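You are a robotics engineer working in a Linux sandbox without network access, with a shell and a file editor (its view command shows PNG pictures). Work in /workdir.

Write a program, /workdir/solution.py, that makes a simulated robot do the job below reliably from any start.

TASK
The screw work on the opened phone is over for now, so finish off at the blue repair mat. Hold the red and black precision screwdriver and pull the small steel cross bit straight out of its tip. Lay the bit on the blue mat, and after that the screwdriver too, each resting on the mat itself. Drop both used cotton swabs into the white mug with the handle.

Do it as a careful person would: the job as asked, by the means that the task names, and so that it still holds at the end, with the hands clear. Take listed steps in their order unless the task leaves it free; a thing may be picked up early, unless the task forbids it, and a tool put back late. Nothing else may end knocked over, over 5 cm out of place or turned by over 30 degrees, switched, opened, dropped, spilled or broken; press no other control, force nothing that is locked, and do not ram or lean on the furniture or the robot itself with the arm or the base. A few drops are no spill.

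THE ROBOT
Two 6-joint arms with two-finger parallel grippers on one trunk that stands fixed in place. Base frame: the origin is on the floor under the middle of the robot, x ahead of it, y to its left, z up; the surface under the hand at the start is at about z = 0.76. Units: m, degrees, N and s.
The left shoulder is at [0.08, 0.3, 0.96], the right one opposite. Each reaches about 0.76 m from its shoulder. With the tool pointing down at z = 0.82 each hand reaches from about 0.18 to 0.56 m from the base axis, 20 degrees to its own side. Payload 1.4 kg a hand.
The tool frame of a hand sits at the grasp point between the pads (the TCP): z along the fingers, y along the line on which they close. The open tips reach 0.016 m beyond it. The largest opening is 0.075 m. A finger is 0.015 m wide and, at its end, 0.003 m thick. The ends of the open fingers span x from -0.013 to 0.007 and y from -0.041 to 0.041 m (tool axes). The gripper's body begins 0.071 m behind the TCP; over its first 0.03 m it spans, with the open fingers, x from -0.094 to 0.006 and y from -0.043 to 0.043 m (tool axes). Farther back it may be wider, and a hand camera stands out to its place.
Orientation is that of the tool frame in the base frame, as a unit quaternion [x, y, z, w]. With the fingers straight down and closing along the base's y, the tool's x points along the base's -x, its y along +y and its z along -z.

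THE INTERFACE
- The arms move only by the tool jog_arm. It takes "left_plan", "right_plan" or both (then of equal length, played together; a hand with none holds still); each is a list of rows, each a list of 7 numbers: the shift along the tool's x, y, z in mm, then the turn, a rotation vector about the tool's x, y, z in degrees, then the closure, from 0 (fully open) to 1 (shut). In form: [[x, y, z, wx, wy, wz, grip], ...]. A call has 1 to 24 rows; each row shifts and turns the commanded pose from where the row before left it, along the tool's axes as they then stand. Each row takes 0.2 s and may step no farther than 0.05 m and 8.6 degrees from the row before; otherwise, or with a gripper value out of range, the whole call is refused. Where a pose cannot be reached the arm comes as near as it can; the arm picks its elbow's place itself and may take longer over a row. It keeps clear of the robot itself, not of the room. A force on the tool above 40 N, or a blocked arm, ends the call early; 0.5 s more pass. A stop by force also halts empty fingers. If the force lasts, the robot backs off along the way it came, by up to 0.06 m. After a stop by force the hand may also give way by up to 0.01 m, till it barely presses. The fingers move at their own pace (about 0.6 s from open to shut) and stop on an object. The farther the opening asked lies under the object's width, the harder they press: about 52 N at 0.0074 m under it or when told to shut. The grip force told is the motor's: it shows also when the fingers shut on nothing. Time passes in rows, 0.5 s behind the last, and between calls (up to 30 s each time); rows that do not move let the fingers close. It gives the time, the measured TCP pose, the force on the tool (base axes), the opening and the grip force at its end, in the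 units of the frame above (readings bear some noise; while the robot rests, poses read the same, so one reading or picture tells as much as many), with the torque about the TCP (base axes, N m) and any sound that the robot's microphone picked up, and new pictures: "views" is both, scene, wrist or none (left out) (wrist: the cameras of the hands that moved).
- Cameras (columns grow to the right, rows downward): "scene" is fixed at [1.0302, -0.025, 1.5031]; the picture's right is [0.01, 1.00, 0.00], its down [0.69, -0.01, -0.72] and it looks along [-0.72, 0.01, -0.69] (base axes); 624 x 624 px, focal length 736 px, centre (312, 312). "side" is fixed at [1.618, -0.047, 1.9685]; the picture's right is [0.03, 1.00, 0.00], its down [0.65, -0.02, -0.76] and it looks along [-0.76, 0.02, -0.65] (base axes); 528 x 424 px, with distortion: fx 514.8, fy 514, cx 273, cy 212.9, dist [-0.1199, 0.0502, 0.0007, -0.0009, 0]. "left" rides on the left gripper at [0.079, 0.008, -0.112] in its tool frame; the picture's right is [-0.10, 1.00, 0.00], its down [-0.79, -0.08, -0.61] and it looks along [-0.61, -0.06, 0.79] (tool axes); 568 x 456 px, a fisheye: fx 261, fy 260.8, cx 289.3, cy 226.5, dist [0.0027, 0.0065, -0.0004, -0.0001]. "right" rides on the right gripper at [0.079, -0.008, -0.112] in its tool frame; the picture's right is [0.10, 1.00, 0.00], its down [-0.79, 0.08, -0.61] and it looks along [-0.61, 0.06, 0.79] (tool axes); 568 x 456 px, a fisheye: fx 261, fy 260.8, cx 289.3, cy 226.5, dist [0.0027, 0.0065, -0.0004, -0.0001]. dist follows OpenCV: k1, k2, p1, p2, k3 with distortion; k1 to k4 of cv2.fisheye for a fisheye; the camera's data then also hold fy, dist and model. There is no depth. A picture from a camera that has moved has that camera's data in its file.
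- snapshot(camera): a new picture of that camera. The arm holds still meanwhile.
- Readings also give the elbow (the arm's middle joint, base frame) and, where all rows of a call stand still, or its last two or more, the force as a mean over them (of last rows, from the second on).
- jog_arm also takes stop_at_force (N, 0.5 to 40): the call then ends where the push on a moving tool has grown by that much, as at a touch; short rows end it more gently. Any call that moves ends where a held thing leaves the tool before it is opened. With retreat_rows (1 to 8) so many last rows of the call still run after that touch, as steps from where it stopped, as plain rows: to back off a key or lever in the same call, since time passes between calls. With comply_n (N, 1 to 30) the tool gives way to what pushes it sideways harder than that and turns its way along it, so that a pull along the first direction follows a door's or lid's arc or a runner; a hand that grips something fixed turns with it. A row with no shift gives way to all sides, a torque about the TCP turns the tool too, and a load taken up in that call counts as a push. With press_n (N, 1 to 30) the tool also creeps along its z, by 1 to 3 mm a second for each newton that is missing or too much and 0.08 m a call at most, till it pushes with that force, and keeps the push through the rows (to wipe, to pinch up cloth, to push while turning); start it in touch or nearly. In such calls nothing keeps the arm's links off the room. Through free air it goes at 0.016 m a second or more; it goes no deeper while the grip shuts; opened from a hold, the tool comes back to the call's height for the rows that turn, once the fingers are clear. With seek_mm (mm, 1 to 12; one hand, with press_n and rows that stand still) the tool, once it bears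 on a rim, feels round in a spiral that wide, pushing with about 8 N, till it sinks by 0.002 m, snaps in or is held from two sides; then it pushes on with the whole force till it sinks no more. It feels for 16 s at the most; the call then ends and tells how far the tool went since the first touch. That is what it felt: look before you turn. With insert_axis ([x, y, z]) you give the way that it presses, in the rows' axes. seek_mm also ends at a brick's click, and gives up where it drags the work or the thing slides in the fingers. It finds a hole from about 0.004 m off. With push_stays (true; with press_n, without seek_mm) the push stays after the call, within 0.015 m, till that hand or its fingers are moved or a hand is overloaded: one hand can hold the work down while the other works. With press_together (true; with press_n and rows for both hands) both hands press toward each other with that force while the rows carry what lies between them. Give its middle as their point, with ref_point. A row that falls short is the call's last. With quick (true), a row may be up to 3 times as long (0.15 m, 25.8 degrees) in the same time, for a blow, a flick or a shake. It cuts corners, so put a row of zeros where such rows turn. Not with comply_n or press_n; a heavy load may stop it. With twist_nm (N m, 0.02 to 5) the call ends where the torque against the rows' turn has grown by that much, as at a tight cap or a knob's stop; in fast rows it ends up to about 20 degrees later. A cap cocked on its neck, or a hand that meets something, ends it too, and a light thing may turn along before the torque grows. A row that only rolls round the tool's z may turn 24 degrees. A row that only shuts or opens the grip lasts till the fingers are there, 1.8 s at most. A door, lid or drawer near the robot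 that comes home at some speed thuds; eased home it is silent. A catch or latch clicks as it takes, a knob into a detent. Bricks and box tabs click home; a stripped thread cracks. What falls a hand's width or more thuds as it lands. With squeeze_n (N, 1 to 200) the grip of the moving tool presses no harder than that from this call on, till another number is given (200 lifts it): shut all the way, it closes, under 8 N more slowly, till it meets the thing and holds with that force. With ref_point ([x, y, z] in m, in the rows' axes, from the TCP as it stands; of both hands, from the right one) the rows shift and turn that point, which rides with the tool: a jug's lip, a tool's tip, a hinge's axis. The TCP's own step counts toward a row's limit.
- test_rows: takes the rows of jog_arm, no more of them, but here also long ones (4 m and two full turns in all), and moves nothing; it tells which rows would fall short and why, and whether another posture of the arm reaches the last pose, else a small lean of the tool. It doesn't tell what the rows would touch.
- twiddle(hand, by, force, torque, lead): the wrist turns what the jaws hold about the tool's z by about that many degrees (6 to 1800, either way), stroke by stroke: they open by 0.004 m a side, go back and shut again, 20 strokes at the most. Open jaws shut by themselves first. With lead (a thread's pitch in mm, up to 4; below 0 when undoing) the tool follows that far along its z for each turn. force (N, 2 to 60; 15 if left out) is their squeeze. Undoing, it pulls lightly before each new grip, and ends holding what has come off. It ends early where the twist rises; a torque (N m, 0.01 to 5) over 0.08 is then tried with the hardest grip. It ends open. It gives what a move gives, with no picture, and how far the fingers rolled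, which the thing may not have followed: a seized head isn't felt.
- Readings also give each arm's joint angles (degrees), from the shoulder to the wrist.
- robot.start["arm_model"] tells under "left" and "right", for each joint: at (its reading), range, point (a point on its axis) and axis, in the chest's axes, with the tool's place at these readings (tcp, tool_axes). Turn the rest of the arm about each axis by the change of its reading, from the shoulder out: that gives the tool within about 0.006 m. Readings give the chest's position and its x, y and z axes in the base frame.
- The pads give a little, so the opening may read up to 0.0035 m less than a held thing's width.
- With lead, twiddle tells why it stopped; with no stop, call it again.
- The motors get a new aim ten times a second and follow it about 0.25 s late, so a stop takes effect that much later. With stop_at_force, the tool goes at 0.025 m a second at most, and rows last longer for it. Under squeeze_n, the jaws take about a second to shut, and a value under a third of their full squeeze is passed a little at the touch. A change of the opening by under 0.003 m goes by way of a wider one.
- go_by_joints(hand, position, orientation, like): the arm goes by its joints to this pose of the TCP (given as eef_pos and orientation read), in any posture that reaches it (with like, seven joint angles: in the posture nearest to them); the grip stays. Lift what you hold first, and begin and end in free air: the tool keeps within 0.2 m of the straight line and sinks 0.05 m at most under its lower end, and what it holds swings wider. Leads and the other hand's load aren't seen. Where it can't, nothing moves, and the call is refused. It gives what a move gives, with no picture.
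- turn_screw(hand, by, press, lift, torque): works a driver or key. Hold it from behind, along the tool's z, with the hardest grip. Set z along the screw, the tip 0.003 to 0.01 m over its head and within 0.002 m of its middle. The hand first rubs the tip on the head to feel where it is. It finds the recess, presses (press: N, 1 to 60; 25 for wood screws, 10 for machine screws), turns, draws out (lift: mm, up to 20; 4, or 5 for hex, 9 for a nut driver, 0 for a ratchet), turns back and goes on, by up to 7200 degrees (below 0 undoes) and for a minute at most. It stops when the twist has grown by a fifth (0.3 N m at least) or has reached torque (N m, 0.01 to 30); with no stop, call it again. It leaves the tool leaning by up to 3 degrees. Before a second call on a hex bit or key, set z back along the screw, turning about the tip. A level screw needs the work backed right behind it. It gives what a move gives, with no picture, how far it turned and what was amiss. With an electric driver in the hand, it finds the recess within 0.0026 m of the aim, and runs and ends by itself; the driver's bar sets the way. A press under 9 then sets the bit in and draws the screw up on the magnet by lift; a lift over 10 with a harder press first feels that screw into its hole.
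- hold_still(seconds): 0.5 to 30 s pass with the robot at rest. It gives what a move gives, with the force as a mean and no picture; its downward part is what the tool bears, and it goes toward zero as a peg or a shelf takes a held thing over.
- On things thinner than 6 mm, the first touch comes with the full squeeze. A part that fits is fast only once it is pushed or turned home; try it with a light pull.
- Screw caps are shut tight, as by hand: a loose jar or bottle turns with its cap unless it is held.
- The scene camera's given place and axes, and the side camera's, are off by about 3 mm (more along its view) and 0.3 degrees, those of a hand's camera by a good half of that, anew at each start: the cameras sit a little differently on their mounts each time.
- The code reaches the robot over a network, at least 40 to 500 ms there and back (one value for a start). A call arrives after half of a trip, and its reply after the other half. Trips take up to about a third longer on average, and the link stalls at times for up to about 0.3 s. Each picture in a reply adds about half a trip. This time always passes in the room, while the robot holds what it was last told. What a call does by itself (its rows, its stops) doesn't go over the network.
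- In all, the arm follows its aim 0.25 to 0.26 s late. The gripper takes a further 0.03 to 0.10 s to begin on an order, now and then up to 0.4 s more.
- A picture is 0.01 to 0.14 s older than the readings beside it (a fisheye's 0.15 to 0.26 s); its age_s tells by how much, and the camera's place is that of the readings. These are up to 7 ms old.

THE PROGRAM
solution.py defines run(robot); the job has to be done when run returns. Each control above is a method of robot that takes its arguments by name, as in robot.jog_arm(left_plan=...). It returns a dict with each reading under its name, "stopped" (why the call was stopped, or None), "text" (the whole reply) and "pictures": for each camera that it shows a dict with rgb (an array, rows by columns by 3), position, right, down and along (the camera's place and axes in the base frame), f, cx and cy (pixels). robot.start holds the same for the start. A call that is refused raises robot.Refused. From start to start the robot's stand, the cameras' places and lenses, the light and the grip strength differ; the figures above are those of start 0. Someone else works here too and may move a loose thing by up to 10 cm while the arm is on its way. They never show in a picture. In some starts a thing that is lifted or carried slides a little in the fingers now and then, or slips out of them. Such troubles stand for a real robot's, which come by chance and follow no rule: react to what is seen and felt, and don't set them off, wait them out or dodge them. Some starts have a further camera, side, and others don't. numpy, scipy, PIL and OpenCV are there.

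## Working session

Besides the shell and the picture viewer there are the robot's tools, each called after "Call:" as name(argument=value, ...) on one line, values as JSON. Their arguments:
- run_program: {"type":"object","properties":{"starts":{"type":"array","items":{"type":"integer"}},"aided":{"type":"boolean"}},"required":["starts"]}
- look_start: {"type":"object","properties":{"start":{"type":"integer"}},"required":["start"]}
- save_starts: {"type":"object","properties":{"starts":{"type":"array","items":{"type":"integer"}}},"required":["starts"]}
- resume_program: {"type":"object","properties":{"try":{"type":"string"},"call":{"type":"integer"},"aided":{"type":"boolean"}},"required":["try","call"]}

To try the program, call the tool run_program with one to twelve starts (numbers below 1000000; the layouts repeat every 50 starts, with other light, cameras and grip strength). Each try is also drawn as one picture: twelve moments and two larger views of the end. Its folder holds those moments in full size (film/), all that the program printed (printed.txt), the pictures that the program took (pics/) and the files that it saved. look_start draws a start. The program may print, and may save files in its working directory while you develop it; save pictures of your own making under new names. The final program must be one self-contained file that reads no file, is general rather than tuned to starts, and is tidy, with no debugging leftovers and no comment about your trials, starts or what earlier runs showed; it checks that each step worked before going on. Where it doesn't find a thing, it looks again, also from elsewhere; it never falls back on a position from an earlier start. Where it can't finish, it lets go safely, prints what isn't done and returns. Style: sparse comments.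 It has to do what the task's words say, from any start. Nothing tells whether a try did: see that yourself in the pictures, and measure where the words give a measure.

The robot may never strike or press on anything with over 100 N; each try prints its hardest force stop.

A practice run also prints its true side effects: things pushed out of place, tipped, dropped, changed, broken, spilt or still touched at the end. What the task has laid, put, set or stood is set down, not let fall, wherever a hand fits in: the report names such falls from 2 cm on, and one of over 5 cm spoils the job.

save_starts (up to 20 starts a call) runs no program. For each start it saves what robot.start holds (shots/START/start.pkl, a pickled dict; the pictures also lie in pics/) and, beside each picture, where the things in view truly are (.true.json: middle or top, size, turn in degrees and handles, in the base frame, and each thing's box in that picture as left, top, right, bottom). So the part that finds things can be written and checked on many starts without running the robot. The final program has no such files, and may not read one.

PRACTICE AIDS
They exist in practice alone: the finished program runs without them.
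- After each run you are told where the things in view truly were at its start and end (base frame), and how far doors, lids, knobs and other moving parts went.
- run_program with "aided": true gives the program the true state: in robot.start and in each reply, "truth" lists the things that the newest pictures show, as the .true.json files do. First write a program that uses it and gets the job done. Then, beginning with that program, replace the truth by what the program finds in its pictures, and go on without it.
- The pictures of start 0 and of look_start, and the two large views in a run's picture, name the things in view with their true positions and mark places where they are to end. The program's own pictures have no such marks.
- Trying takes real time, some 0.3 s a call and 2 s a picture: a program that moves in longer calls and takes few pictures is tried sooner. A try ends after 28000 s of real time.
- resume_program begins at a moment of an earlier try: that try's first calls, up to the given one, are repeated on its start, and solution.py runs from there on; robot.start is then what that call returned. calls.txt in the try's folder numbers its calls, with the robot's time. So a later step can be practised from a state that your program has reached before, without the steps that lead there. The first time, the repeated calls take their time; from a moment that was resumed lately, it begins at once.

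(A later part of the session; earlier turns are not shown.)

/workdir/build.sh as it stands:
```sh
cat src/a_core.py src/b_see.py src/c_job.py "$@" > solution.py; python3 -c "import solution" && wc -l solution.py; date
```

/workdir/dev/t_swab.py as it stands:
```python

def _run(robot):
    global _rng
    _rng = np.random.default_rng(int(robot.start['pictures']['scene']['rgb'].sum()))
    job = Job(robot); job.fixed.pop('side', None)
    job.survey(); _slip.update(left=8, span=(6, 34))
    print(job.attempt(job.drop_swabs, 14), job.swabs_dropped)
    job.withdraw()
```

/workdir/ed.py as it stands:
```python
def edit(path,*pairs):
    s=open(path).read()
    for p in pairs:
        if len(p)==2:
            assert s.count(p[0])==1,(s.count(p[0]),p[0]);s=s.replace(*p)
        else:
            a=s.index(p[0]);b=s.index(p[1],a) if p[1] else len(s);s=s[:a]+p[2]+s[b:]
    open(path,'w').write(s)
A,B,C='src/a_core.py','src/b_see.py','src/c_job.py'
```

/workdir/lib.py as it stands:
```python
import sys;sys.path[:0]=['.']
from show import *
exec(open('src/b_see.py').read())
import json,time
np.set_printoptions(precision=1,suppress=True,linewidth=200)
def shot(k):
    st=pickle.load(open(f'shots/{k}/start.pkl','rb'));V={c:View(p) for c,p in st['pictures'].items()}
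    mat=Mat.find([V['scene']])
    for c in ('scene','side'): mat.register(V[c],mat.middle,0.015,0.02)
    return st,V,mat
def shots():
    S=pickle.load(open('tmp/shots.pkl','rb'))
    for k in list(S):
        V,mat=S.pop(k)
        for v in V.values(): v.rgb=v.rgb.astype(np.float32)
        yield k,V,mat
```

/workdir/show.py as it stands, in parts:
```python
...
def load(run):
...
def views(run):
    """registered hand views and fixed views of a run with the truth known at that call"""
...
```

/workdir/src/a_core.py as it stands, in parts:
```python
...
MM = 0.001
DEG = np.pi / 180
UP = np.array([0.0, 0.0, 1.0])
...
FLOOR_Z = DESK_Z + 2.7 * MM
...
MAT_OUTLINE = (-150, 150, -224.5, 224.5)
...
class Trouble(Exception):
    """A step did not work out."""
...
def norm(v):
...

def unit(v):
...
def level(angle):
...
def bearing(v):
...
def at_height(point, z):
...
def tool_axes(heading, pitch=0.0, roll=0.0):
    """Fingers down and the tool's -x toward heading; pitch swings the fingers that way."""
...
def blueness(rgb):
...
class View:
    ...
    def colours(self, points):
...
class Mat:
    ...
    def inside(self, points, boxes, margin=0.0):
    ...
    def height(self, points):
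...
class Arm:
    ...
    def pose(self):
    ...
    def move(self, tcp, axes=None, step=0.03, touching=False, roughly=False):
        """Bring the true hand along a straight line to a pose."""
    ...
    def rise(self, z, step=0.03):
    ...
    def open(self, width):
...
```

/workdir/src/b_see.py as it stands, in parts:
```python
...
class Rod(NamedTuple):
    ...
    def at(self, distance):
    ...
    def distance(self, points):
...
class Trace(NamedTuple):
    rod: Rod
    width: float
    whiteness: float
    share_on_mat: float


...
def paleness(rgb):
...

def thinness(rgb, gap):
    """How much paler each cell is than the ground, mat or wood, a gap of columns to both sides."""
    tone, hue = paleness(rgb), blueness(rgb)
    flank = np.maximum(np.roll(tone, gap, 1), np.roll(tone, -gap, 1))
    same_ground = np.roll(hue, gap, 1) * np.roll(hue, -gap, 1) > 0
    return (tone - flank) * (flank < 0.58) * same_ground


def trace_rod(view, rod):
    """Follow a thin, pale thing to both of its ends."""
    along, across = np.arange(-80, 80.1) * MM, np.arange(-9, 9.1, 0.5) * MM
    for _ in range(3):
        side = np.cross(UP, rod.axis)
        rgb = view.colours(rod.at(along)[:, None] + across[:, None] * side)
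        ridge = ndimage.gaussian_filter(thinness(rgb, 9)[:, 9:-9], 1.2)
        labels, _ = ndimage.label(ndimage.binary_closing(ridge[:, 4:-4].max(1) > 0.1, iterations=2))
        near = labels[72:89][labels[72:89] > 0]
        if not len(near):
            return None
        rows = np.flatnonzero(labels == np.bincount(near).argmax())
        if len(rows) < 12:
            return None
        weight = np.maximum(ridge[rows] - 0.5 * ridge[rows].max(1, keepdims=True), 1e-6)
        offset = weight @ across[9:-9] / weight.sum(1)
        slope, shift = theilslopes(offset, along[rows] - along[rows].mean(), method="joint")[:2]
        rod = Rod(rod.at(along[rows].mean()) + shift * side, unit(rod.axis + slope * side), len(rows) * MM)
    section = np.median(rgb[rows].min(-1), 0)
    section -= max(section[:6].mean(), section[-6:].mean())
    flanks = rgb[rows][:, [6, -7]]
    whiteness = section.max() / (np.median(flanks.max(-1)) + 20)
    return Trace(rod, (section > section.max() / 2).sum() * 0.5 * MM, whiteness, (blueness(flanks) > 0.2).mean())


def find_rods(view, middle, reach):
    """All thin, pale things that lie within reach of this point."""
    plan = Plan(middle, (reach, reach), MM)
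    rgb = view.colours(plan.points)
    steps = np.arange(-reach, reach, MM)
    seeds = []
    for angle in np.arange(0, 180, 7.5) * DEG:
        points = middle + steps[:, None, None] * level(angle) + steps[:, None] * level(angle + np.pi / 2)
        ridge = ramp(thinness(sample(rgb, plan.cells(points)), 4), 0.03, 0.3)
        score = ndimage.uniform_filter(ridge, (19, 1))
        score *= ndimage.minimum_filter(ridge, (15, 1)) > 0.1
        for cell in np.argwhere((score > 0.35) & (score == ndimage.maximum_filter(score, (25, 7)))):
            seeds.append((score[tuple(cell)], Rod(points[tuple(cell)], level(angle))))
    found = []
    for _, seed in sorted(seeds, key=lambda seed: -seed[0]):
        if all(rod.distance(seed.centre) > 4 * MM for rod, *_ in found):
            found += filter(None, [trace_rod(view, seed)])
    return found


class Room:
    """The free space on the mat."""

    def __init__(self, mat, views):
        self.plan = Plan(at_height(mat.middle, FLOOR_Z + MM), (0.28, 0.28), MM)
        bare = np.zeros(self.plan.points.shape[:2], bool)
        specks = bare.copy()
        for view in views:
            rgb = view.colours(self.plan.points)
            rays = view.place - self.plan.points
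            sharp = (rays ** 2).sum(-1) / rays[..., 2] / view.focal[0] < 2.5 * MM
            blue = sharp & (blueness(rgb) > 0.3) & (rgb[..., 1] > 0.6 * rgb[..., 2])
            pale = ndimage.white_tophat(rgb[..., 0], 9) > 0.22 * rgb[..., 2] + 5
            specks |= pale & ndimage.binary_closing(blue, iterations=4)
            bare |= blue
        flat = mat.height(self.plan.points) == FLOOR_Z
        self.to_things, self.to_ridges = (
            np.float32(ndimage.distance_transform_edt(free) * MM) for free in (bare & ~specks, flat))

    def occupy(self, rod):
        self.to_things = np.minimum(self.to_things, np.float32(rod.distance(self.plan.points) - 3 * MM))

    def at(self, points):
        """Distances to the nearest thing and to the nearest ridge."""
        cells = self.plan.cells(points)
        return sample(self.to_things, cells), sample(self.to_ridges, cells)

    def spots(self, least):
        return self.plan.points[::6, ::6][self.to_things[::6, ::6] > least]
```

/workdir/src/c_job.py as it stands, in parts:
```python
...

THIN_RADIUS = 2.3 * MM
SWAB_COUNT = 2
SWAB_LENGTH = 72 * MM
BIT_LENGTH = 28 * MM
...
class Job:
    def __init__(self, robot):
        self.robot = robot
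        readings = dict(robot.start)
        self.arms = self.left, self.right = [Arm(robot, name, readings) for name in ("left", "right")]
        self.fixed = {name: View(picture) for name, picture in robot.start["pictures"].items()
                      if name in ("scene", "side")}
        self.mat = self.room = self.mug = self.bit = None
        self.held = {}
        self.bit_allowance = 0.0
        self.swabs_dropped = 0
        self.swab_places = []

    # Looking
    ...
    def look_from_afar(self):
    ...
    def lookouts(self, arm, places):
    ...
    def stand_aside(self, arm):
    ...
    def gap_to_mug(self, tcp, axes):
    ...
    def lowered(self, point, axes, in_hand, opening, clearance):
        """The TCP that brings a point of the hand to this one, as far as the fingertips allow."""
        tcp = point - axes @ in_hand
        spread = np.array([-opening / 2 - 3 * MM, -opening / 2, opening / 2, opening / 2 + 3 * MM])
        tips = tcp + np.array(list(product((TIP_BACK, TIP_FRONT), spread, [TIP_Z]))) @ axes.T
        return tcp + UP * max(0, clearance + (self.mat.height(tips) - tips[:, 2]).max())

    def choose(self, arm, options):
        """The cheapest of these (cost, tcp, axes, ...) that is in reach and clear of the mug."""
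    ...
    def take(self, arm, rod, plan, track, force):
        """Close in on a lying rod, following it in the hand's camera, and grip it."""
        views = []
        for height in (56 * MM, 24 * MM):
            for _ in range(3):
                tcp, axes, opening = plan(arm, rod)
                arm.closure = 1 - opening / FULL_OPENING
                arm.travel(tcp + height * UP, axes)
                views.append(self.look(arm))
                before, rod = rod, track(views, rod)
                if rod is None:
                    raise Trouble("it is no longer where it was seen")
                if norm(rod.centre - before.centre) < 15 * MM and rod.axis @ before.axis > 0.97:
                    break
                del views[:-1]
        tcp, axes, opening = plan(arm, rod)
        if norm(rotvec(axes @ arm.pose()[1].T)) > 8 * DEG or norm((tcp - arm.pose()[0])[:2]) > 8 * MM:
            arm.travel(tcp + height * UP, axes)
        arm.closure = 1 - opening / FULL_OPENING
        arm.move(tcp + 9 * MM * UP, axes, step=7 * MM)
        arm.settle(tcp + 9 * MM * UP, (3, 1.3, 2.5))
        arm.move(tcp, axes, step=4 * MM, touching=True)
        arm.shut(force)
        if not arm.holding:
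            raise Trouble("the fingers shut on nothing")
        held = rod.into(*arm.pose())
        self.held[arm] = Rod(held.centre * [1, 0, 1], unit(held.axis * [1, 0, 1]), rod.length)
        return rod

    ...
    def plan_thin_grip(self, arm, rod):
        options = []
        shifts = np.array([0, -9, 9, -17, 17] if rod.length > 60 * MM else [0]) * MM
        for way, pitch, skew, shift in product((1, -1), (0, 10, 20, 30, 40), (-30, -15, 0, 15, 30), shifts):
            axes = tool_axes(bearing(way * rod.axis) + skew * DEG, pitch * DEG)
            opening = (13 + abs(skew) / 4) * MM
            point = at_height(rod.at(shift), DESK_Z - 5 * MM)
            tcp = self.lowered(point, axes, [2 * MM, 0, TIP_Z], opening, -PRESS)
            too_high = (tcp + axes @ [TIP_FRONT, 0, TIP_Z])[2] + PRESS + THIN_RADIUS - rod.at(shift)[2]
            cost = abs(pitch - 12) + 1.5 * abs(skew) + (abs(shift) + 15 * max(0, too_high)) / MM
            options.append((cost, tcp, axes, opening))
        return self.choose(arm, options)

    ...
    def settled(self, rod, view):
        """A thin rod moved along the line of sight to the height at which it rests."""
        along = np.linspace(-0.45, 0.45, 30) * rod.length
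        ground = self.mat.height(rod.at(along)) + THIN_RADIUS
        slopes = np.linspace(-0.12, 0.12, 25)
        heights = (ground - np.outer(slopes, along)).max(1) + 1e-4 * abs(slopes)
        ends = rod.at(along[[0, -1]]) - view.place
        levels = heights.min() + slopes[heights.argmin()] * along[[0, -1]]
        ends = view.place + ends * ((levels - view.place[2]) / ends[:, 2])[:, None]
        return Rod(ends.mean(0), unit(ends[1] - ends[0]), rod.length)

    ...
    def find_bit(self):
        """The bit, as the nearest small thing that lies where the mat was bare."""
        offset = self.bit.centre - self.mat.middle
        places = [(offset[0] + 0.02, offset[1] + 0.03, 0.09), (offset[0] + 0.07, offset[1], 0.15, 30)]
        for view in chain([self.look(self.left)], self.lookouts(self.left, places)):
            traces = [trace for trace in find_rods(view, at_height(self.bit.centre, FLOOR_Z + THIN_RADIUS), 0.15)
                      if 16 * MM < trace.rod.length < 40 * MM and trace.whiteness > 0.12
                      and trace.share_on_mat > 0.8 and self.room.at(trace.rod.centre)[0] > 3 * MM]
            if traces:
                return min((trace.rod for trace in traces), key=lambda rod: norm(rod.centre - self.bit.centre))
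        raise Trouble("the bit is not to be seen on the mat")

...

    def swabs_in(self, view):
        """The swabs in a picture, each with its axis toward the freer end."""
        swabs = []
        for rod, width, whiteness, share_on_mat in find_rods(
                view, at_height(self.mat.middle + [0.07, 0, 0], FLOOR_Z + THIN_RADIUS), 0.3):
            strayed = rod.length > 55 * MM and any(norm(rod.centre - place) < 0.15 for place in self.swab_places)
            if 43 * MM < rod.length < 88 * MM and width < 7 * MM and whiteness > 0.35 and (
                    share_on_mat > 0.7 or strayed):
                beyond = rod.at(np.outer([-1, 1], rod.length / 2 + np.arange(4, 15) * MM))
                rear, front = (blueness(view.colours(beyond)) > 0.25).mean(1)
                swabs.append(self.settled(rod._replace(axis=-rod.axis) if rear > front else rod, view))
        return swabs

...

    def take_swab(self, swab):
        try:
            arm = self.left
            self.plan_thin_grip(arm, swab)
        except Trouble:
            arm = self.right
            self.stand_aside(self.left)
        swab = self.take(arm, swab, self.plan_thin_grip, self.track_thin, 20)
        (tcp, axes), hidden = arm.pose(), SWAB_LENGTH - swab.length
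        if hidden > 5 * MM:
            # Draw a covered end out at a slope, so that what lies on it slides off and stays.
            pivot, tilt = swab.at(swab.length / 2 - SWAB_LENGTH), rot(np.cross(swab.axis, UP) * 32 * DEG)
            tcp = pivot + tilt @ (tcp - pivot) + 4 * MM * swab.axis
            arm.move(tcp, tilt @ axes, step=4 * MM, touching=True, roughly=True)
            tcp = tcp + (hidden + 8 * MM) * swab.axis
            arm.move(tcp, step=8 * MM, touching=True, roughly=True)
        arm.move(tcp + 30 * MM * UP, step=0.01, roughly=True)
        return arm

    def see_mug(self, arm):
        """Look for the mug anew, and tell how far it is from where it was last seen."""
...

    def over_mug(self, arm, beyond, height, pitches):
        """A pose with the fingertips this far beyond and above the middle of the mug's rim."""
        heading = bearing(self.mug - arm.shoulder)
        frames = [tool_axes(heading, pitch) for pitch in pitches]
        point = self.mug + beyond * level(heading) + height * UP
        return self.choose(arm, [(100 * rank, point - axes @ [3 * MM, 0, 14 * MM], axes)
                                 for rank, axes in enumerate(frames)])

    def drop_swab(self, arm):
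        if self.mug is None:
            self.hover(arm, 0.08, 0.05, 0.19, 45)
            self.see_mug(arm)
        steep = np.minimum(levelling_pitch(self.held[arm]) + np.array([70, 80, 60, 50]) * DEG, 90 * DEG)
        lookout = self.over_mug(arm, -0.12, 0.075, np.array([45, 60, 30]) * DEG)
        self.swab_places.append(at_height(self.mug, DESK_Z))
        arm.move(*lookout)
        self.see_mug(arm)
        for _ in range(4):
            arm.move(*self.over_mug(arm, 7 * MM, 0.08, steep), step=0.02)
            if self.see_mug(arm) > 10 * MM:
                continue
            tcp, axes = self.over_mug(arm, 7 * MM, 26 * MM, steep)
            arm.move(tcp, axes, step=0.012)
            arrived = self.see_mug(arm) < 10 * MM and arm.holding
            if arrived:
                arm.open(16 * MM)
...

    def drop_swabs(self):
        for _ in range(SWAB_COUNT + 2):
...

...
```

View /workdir/tmp/a.png

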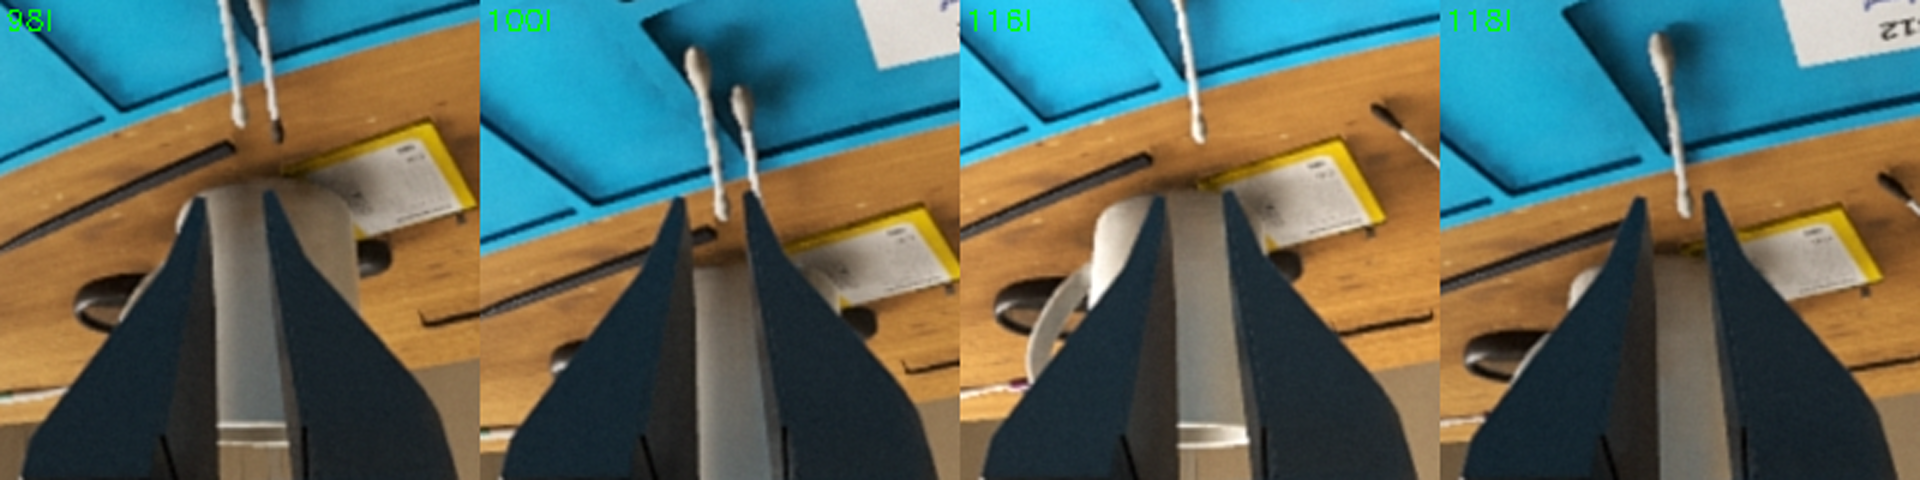

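```bash
cd /workdir && cat > tmp/e.py <<'E'
import sys;sys.path[:0]=['.']
from ed import *
edit(B,('def thinness','def trace_rod','''def thinness(rgb, gap):
    """How much paler each cell is than the ground, mat or wood, a gap of columns to both sides."""
    def flank(tone):
        return np.maximum(np.roll(tone, gap, 1), np.roll(tone, -gap, 1))

    pale, hue, bright = paleness(rgb), blueness(rgb), rgb[..., 0] + rgb[..., 2] + 20
    window = np.ones((9, 2 * gap + 1), np.uint8)
    at_mat_edge = (cv2.dilate(hue, window) > 0.25) & (cv2.erode(hue, window) < -0.2)
    on_plain_ground = (pale - flank(pale)) * (flank(pale) < 0.58) * (flank(hue) * flank(-hue) < 0)
    return np.maximum(on_plain_ground * ~at_mat_edge, (0.95 - flank(bright) / bright) * at_mat_edge)


'''))
E
cp src/b_see.py tmp/b_old.py; python3 tmp/e.py; cat > tmp/u8.py <<'E'
import sys;sys.path[:0]=['.']
from lib import *
from multiprocessing import Pool
def f(a):
    run,idx=a;mat,off,V=views(run);out=[]
    for i,c,v,t in V:
        if i in idx:
            R=find_rods(v,at_height(mat.middle+[.07,0,0],FLOOR_Z+.0023),.3)
            out.append(f'{run} {i} {c} '+' '.join('(%d,%d L%d w%.1f %.2f m%.1f)'%(*(r.centre-mat.middle)[:2]/MM,r.length/MM,w/MM,wh,s) for r,w,wh,s in R if r.length>.024 and wh>.25))
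    return out
for o in Pool(4).map(f,[('12:20',(263,270,264)),('12:21',(94,98,100,116,118,262)),('12:22',(273,270)),('12:23',(267,)),('10:12',(99,102,104,6,3)),('9:4',(146,149,151))]):print('\n'.join(o))
E
python3 tmp/u8.py
```

```text
12:20 263 left (-42,150 L31 w3.0 1.15 m1.0) (-85,0 L72 w2.0 0.34 m0.5) (150,35 L75 w3.5 0.60 m0.5) (-147,-16 L86 w2.5 0.27 m0.5)
12:20 264 scene (147,36 L74 w3.0 0.74 m0.5) (-43,150 L34 w3.5 1.15 m1.0) (-148,-37 L43 w3.5 0.43 m0.5) (-150,164 L57 w3.0 0.42 m0.5)
12:20 270 left (148,36 L77 w3.5 0.67 m0.5)
12:21 94 left (-39,152 L31 w2.5 0.83 m1.0) (110,37 L35 w4.0 0.74 m0.9)
12:21 98 left (148,34 L76 w3.0 0.66 m0.5) (134,29 L81 w2.5 0.68 m0.7) (219,-34 L25 w3.5 1.05 m0.4)
12:21 100 left (143,35 L65 w3.0 0.52 m0.6) (134,28 L83 w2.5 0.80 m0.7)
12:21 116 left (241,119 L97 w3.5 0.43 m0.0) (139,39 L85 w2.5 0.83 m0.6)
12:21 118 left (245,118 L135 w3.0 0.40 m0.0) (140,39 L87 w2.5 0.96 m0.6)
12:21 262 scene (35,-282 L27 w2.5 0.60 m0.0) (220,131 L45 w4.0 0.79 m0.0) (127,37 L71 w4.0 0.79 m0.9) (-39,153 L31 w6.5 0.58 m1.0) (-149,178 L31 w5.0 0.38 m0.5) (-149,-12 L154 w4.5 0.42 m0.5) (-149,-72 L151 w4.5 0.41 m0.5) (-149,177 L31 w5.0 0.39 m0.5)
12:22 270 scene (125,58 L37 w5.5 0.78 m1.0) (160,37 L31 w3.0 0.77 m0.0) (153,28 L29 w2.5 0.62 m0.3) (-151,-195 L34 w3.5 0.49 m0.5) (-149,-53 L147 w4.5 0.40 m0.5) (-121,-223 L39 w3.5 0.38 m0.5) (48,-222 L40 w3.0 0.37 m0.5) (106,-223 L58 w2.5 0.37 m0.5) (-149,-72 L140 w4.5 0.40 m0.5)
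12:22 273 left (-76,2 L90 w3.0 0.62 m0.5) (132,54 L31 w5.0 0.94 m1.0) (148,45 L69 w3.5 0.82 m0.4)
12:23 267 left (175,34 L37 w2.5 0.32 m0.0) (-41,2 L25 w3.0 0.53 m0.5)
10:12 3 scene (-40,151 L32 w5.5 0.56 m1.0) (41,7 L73 w4.0 0.65 m1.0) (13,62 L53 w4.5 0.73 m1.0) (-65,18 L40 w7.0 0.58 m0.8) (-152,-192 L31 w4.5 0.58 m0.5) (-149,-35 L157 w4.0 0.42 m0.5) (-125,223 L25 w4.0 0.39 m0.5) (-149,166 L73 w5.0 0.45 m0.5) (213,139 L25 w4.5 0.30 m0.0) (-149,-8 L140 w4.0 0.43 m0.5) (8,223 L53 w3.0 0.38 m0.5) (-149,-93 L150 w4.0 0.44 m0.5)
10:12 6 left (-39,152 L31 w3.5 0.47 m1.0) (41,7 L75 w4.5 0.46 m1.0) (14,62 L51 w4.0 0.65 m1.0) (77,332 L89 w3.0 0.39 m1.0) (-5,223 L104 w2.5 0.26 m0.5) (-55,17 L35 w6.0 0.45 m0.8)
10:12 99 left (-39,152 L31 w3.0 0.76 m1.0) (14,62 L51 w3.0 0.67 m1.0) (-74,1 L89 w2.0 0.29 m0.5) (10,-97 L31 w5.5 0.43 m1.0) (7,223 L71 w2.0 0.30 m0.5) (-148,-9 L39 w2.5 0.29 m0.5) (-148,40 L41 w2.5 0.27 m0.5)
10:12 102 left (-74,1 L91 w2.5 0.38 m0.5) (-37,152 L27 w2.5 0.62 m0.9) (14,62 L53 w3.0 0.82 m1.0) (10,-98 L31 w5.0 0.65 m1.0) (-57,17 L33 w4.0 0.33 m0.8) (-148,45 L27 w2.0 0.34 m0.5) (14,222 L57 w2.0 0.33 m0.5) (-148,-30 L147 w2.5 0.33 m0.5)
10:12 104 left (-74,0 L91 w2.5 0.49 m0.5) (-38,152 L29 w2.5 0.56 m0.9) (13,62 L53 w2.5 0.94 m1.0) (16,223 L53 w1.5 0.39 m0.5) (-56,16 L32 w3.5 0.30 m0.8) (-148,2 L80 w2.0 0.35 m0.5) (-148,-77 L63 w2.5 0.30 m0.5)
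9:4 146 left (-74,2 L89 w2.5 0.49 m0.5) (-39,152 L31 w3.0 0.85 m1.0) (41,6 L75 w3.5 0.53 m1.0) (14,62 L51 w3.0 0.78 m1.0) (7,-100 L29 w5.5 0.32 m1.0)
9:4 149 left (-77,1 L91 w3.5 0.61 m0.5) (40,8 L77 w3.0 0.60 m1.0) (13,62 L53 w2.5 0.92 m1.0) (-62,4 L30 w5.5 0.41 m0.5) (-148,-2 L141 w3.0 0.35 m0.5)
9:4 151 left (-78,0 L91 w3.0 0.71 m0.5) (40,8 L77 w2.0 0.63 m1.0) (13,62 L53 w2.0 1.00 m1.0) (-65,3 L32 w5.5 0.35 m0.5) (-149,-27 L150 w3.0 0.36 m0.5)
```

```bash
cd /workdir && cat > tmp/e.py <<'E'
import sys;sys.path[:0]=['.']
from ed import *
edit(B,('    window = np.ones((9','def trace_rod','''    lengthwise = np.ones((15, 1), np.uint8)
    crossing = flank((cv2.dilate(hue, lengthwise) > 0.3) & (cv2.erode(hue, lengthwise) < -0.2))
    on_one_ground = (pale - flank(pale)) * (flank(pale) < 0.58) * (flank(hue) * flank(-hue) < 0)
    return np.where(crossing, 0.92 - flank(bright) / bright, on_one_ground)


'''))
E
python3 tmp/e.py; python3 tmp/u8.py
```

```text
12:20 263 left (-42,150 L31 w3.0 1.15 m1.0) (150,35 L75 w3.5 0.60 m0.5) (-49,19 L45 w6.0 0.32 m0.9)
12:20 264 scene (147,36 L74 w3.0 0.74 m0.5) (-43,150 L34 w3.5 1.15 m1.0)
12:20 270 left (148,36 L77 w3.5 0.67 m0.5)
12:21 94 left (-39,152 L31 w2.5 0.83 m1.0) (110,37 L35 w4.0 0.74 m0.9)
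12:21 98 left (148,34 L76 w3.0 0.66 m0.5) (134,29 L81 w2.5 0.69 m0.7)
12:21 100 left (143,35 L65 w3.0 0.52 m0.6) (134,28 L83 w2.5 0.80 m0.7)
12:21 116 left (241,119 L97 w3.5 0.43 m0.0) (139,40 L85 w2.5 0.83 m0.6)
12:21 118 left (245,118 L135 w3.0 0.40 m0.0) (139,39 L87 w2.5 0.96 m0.6)
12:21 262 scene (35,-282 L27 w2.5 0.60 m0.0) (220,131 L45 w4.0 0.81 m0.0) (127,37 L71 w4.0 0.78 m0.9) (-39,153 L31 w6.5 0.58 m1.0)
12:22 270 scene (125,58 L37 w5.5 0.78 m1.0) (159,37 L33 w3.0 0.77 m0.1) (153,28 L29 w2.5 0.61 m0.3)
12:22 273 left (132,54 L31 w5.0 0.94 m1.0) (163,36 L34 w3.5 0.72 m0.0)
12:23 267 left (175,34 L37 w2.5 0.32 m0.0) (-58,16 L28 w3.0 0.26 m0.9)
10:12 3 scene (-40,151 L32 w5.5 0.56 m1.0) (41,7 L73 w4.5 0.65 m1.0) (12,63 L55 w4.5 0.72 m1.0)
10:12 6 left (-39,152 L31 w3.5 0.47 m1.0) (41,7 L75 w4.5 0.46 m1.0) (14,62 L51 w4.0 0.65 m1.0) (77,332 L89 w3.0 0.38 m1.0) (-55,15 L30 w6.0 0.40 m0.8)
10:12 99 left (-39,152 L31 w3.0 0.76 m1.0) (14,62 L51 w3.0 0.67 m1.0) (10,-97 L31 w5.5 0.43 m1.0) (-56,17 L32 w5.5 0.44 m0.8)
10:12 102 left (-37,152 L27 w2.5 0.62 m0.9) (14,62 L53 w3.0 0.82 m1.0) (10,-98 L31 w5.0 0.65 m1.0)
10:12 104 left (-38,152 L29 w2.5 0.56 m0.9) (14,62 L53 w2.5 0.94 m0.9)
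9:4 146 left (-39,152 L31 w3.0 0.84 m1.0) (41,7 L75 w3.5 0.54 m1.0) (14,62 L51 w3.0 0.78 m1.0) (7,-100 L29 w5.5 0.32 m1.0) (-55,17 L27 w5.0 0.44 m0.9)
9:4 149 left (40,8 L76 w3.0 0.60 m1.0) (13,62 L53 w2.5 0.92 m1.0) (-63,10 L41 w6.0 0.29 m0.7)
9:4 151 left (41,7 L77 w2.0 0.62 m1.0) (13,62 L53 w2.0 1.00 m1.0) (-65,14 L30 w6.0 0.30 m0.9)
```

```bash
cd /workdir && nproc && cat > tmp/e.py <<'E'
import sys;sys.path[:0]=['.']
from ed import *
edit(B,('    share_on_mat: float\n','    tint: float\n    plain_ground: float\n'),
('    flanks = rgb[rows][:, [6, -7]]','\n\ndef find_rods','''    flanks, core = rgb[rows][:, [6, -7]], rgb[rows, len(across) // 2]
    plain = (abs(blueness(flanks).mean(1)) > 0.25) & (flanks[..., 1].min(1) > 30)
    return Trace(rod, width=(section > section.max() / 2).sum() * 0.5 * MM,
                 whiteness=section.max() / (np.median(flanks.max(-1)) + 20),
                 tint=np.median(blueness(core) * np.sign(blueness(flanks[:, 0]))), plain_ground=plain.mean())
'''))
E
python3 tmp/e.py; cat > tmp/u9.py <<'E'
import sys;sys.path[:0]=['.']
from lib import *
from multiprocessing import Pool
cv2.setNumThreads(1)
def f(run):
    try: mat,off,V=views(run)
    except Exception as e: return []
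    out=[];log,_=load(run);seen=[]
    for i,c,v,t in V:
        if not v.registered or c not in('scene','left') or c=='left' and v.pose[0][2]<.81: continue
        sw=[np.array(x['centre'])+off for j in range(max(0,i-3),min(i+3,len(log))) for x in log[j][2].get('truth',[]) if 'swab' in x['name']]
        key=np.r_[v.place,np.mean(sw,0) if sw else [0,0,0]]
        if any(norm(key-k)<.004 for k in seen):continue
        seen.append(key)
        bit=[np.array(x[0]['centre'])+off for n,x in t.items() if 'bit' in n]
        for tr in find_rods(v,at_height(mat.middle+[.07,0,0],FLOOR_Z+.0023),.3):
            r=tr.rod
            kind='swab' if any(r.distance(at_height(s,r.centre[2]))<.009 and s[2]<.775 for s in sw) else 'bit' if any(norm((r.centre-s)[:2])<.01 for s in bit) else 'none'
            out.append((run,i,c,kind,*((r.centre-mat.middle)[:2]/MM),r.length/MM,tr.width/MM,tr.whiteness,tr.tint,tr.plain_ground))
    return out
runs=[f'{int(g[5:8])}:{g[14:]}' for g in sorted(glob.glob('runs/0*')) if int(g[5:8])>=8]
R=sum(Pool(6).map(f,runs,1),[]);pickle.dump(R,open('tmp/rods.pkl','wb'))
E
time python3 tmp/u9.py; cat > tmp/u10.py <<'E'
import pickle,numpy as np
np.set_printoptions(precision=2,suppress=True,linewidth=200)
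R=pickle.load(open('tmp/rods.pkl','rb'))
for k in('swab','bit'):
    A=np.array([r[6:] for r in R if r[3]==k and (k=='bit' or r[6]>43)]);print(k,len(A));print(np.percentile(A,[0,2,10,50,90,98,100],axis=0).T)
N=[r for r in R if r[3]=='none' and 28<r[6]<95 and r[8]>.3 and r[7]<7]
from collections import defaultdict
G=defaultdict(list)
for r in N:G[round(r[4]/40)*40,round(r[5]/40)*40].append(r[6:])
for k,v in sorted(G.items()):v=np.array(v);print(k,len(v),v.min(0),v.max(0))
E
python3 tmp/u10.py
```

```text
2
swab 443
[[ 44.    47.    51.    71.    77.8   97.   114.  ]
 [  0.5    2.     2.5    3.5    4.     5.     6.5 ]
 [  0.     0.4    0.49   0.7    0.86   0.97   1.27]
 [ -0.08  -0.04  -0.01   0.08   0.14   0.18   0.22]
 [  0.57   0.84   0.93   1.     1.     1.     1.  ]]
bit 351
[[15.   17.   23.   31.   33.   34.   35.  ]
 [ 2.    2.5   2.5   3.5   5.5   7.    7.5 ]
 [ 0.06  0.08  0.14  0.64  1.01  1.2   1.28]
 [-0.16 -0.13 -0.08  0.02  0.17  0.29  0.35]
 [ 0.76  0.78  1.    1.    1.    1.    1.  ]]
(-80, -240) 1 [29.    1.5   0.32  0.12  1.  ] [29.    1.5   0.32  0.12  1.  ]
(-80, 0) 40 [29.    2.5   0.31 -0.42  0.77] [43.    6.5   0.58  0.07  0.92]
(-40, 0) 46 [29.    3.    0.32 -0.54  0.66] [46.    6.    0.57  0.17  0.87]
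(-40, 40) 1 [43.    5.5   0.31 -0.31  0.88] [43.    5.5   0.31 -0.31  0.88]
(-40, 160) 18 [30.    3.    0.53 -0.01  1.  ] [34.    6.5   0.98  0.14  1.  ]
(0, -280) 11 [32.    1.5   0.33  0.05  0.  ] [71.    4.5   0.54  0.15  0.91]
(40, -280) 26 [29.    1.5   0.34  0.02  0.  ] [86.    3.    0.79  0.33  0.8 ]
(40, -240) 4 [31.    2.    0.43  0.07  0.72] [48.    2.5   0.63  0.1   1.  ]
(40, -200) 2 [55.    6.5   0.33  0.28  1.  ] [55.    6.5   0.34  0.32  1.  ]
(40, -40) 1 [46.    5.5   0.39  0.07  1.  ] [46.    5.5   0.39  0.07  1.  ]
(40, 40) 3 [31.    2.5   0.7  -0.06  0.9 ] [31.    3.5   1.1  -0.01  0.97]
(40, 80) 1 [29.    3.5   0.49  0.12  1.  ] [29.    3.5   0.49  0.12  1.  ]
(80, -280) 6 [32.    2.    0.31  0.09  0.  ] [89.    3.    0.37  0.25  0.85]
(80, -200) 4 [44.    6.5   0.3   0.26  1.  ] [59.    6.5   0.36  0.33  1.  ]
(80, -40) 2 [29.    4.    0.45  0.15  0.  ] [37.    4.    0.48  0.44  1.  ]
(80, 80) 1 [29.    5.    0.54  0.1   1.  ] [29.    5.    0.54  0.1   1.  ]
(80, 320) 12 [72.    3.    0.31  0.24  0.  ] [93.    4.    0.43  0.36  0.  ]
(120, -80) 3 [35.    5.5   0.33  0.07  1.  ] [39.    6.5   0.36  0.1   1.  ]
(120, 0) 2 [35.    4.5   0.36  0.49  0.  ] [41.   4.5  0.4  0.5  0. ]
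(120, 40) 5 [30.    4.    0.37  0.02  0.  ] [57.    5.5   0.92  0.49  1.  ]
(160, -40) 1 [37.    5.5   0.41  0.44  0.  ] [37.    5.5   0.41  0.44  0.  ]
(160, 40) 3 [29.    2.5   0.43  0.05  0.02] [46.    5.    0.65  0.46  0.76]
(200, 0) 1 [53.    4.5   0.37  0.48  0.08] [53.    4.5   0.37  0.48  0.08]
(200, 40) 2 [51.    5.    0.37  0.49  0.53] [51.    5.    0.37  0.49  0.53]
(360, 280) 1 [29.    4.    0.4   0.22  1.  ] [29.    4.    0.4   0.22  1.  ]
real	6m47.824s
user	12m35.069s
sys	0m40.021s
```

```bash
cd /workdir && python3 - <<'E'
import pickle,numpy as np
R=pickle.load(open('tmp/rods.pkl','rb'))
ok=lambda r,L:L<r[6]<100 and r[7]<5.3 and r[8]>.36 and -.1<r[9]<.24 and r[10]>.85
print(sum(ok(r,43.5) for r in R if r[3]=='swab'),sum(r[6]>43.5 for r in R if r[3]=='swab'))
for r in R:
    if r[3]=='none' and ok(r,27) and not(abs(r[4]+40)<15 and abs(r[5]-152)<15):print(r[:3],np.round(r[4:],2).tolist())
E
```

```text
418 443
('8:0', 50, 'left') [23.13, 57.19, 31.0, 3.0, 0.94, -0.06, 0.9]
('9:1', 50, 'left') [28.27, -247.39, 37.0, 2.5, 0.43, 0.07, 1.0]
('10:14', 55, 'left') [35.59, -250.79, 48.0, 2.0, 0.63, 0.09, 0.88]
('10:5', 33, 'left') [22.4, 57.06, 31.0, 2.5, 1.1, -0.02, 0.9]
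('10:5', 117, 'scene') [95.57, -26.46, 37.0, 4.0, 0.45, 0.15, 1.0]
('10:7', 120, 'scene') [44.77, 17.19, 28.0, 4.5, 0.38, 0.15, 1.0]
('10:8', 116, 'scene') [114.89, 41.74, 30.0, 4.0, 0.92, 0.02, 1.0]
('10:9', 51, 'left') [23.66, 57.06, 31.0, 3.5, 0.7, -0.01, 0.97]
('11:15', 115, 'scene') [42.46, 82.31, 29.0, 3.5, 0.49, 0.12, 1.0]
('11:9', 58, 'left') [27.83, -246.0, 31.0, 2.5, 0.51, 0.09, 1.0]
('12:20', 139, 'left') [366.95, 276.94, 29.0, 4.0, 0.4, 0.22, 1.0]
('12:22', 27, 'scene') [63.18, 84.19, 29.0, 5.0, 0.54, 0.1, 1.0]
('12:23', 84, 'left') [128.32, 50.65, 28.0, 4.5, 0.68, -0.02, 0.96]
```

```bash
cd /workdir && cat > tmp/e.py <<'E'
import sys;sys.path[:0]=['.']
from ed import *
edit(C,
('THIN_RADIUS = 2.3 * MM\n','THIN_RADIUS = 2.3 * MM\nSTICK_RADIUS = 1.2 * MM\n'),
('        self.swab_places = []\n','        self.swab_routes, self.misses = [], []\n'),
('''        spread = np.array([-opening / 2 - 3 * MM, -opening / 2, opening / 2, opening / 2 + 3 * MM])
''','''        spread = np.outer([-1, 1], opening / 2 + np.array([-1, 4]) * MM).ravel()
'''),
('''        if not arm.holding:
            raise Trouble("the fingers shut on nothing")''','''        if not arm.holding:
            self.misses.append(tcp)
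            raise Trouble("the fingers shut on nothing")'''),
('        shifts = np.array([0, -9','        for way, pitch, skew, shift','''        shifts = [shift for shift in np.arange(-18, 19, 6) * MM if abs(shift) < max(rod.length / 2 - 15 * MM, MM)]
'''),
('PRESS + THIN_RADIUS - rod','PRESS + 1.5 * MM - rod'),
('15 * max(0, too_high)) / MM\n','25 * max(0, too_high)) / MM\n            cost += sum(30 * (norm(tcp - miss) < 8 * MM) for miss in self.misses)\n'),
('        ground = self.mat.height(rod.at(along)) + THIN_RADIUS\n','''        on_stick = (rod.length > 60 * MM) & (abs(along) < 22 * MM)
        ground = self.mat.height(rod.at(along)) + np.where(on_stick, STICK_RADIUS, THIN_RADIUS)
'''),
('trace.share_on_mat > 0.8','trace.plain_ground > 0.7'),
('    def swabs_in','    def take_swab','''    def swabs_in(self, view, shortest=44 * MM):
        """The swabs in a picture, each with its axis toward the freer end."""
        swabs = []
        for trace in find_rods(view, at_height(self.mat.middle + [0.07, 0, 0], FLOOR_Z + THIN_RADIUS), 0.3):
            rod = trace.rod
            astray = min((route.distance(rod.centre) for route in self.swab_routes), default=np.inf)
            expected = astray < 0.05 or rod.length > 44 * MM and (
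                astray < 0.13 or self.mat.inside(rod.centre, [MAT_OUTLINE]))
            if expected and shortest < rod.length < 100 * MM and looks_like_swab(trace):
                beyond = rod.at(np.outer([-1, 1], rod.length / 2 + np.arange(4, 15) * MM))
                rear, front = abs(blueness(view.colours(beyond))).mean(1)
                swabs.append(self.settled(rod._replace(axis=-rod.axis) if rear > front else rod, view))
        return swabs

    def find_swab(self):
        """The swab that lies most in the open, if any is left."""
        self.stand_aside(self.right)
        places = [(0.02, 0.11, 0.13), (0.12, 0.06, 0.17, 30), (0.03, 0, 0.1), (0.2, 0.15, 0.17, 45),
                  (0.1, -0.06, 0.17, 30)]
        views, swabs = [], []
        for view in self.lookouts(self.left, places if self.swabs_dropped < SWAB_COUNT else places[:2]):
            views.append(view)
            swabs = self.swabs_in(view) or self.swabs_in(self.look_from_afar()[0])
            if swabs:
                break
        if not swabs and self.swabs_dropped < SWAB_COUNT:
            swabs = [piece for view in views for piece in self.swabs_in(view, 26 * MM)]
        if swabs:
            self.swabs_dropped = min(self.swabs_dropped, SWAB_COUNT - 1)
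        return max(swabs, key=lambda swab: swab.length, default=None)

'''),
('''        swab = self.take(arm, swab, self.plan_thin''','''        goal = swab.centre if self.mug is None else at_height(self.mug, FLOOR_Z)
        self.swab_routes.append(Rod((swab.centre + goal) / 2, unit(goal - swab.centre), norm(goal - swab.centre)))
        swab = self.take(arm, swab, self.plan_thin'''),
('        if hidden > 5 * MM:','        if hidden > 5 * MM and self.gap_to_mug(tcp + 0.08 * swab.axis, axes) > 30 * MM:'),
('        lookout = self.over_mug(arm, -0.12','    def drop_swabs','''        distance = max(norm((arm.pose()[0] - self.mug)[:2]), 0.12)
        aloft = self.mug + distance * unit((arm.pose()[0] - self.mug) * [1, 1, 0]) + 0.085 * UP
        arm.move(aloft, tool_axes(bearing(self.mug - arm.shoulder), 45 * DEG), roughly=True)
        self.see_mug(arm)
        for _ in range(4):
            arm.move(*self.over_mug(arm, 0.08, steep))
            if self.see_mug(arm) > 10 * MM:
                continue
            tcp, axes = self.over_mug(arm, 26 * MM, steep)
            with suppress(Trouble):
                arm.move(tcp, axes, step=0.012)
            if arm.holding and self.see_mug(arm) < 10 * MM:
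                arm.open(16 * MM)
            arm.rise(tcp[2] + 50 * MM)
            if not arm.holding:
                self.swabs_dropped += 1
                return
        raise Trouble("the mug is not seen twice in the same place")

'''),
('    def over_mug','        return self.choose(arm, [(100','''    def over_mug(self, arm, height, pitches):
        """A pose with the fingertips this far above the mug's rim, a little beyond its middle."""
        heading = bearing(self.mug - arm.shoulder)
        frames = [tool_axes(heading, pitch) for pitch in pitches]
        point = self.mug + 7 * MM * level(heading) + height * UP
'''))
edit(B,('class Room:','''def looks_like_swab(trace):
    return (trace.width < 5.3 * MM and trace.whiteness > 0.36 and -0.1 < trace.tint < 0.24
            and trace.plain_ground > 0.85)


class Room:'''))
E
python3 tmp/e.py; sed -i 's/left=8, span=(6, 34)/left=5, span=(6, 40)/' dev/t_swab.py;  sh build.sh dev/logwrap.py dev/slip.py dev/t_swab.py
```

```text
1452 solution.py
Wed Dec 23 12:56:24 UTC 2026
```

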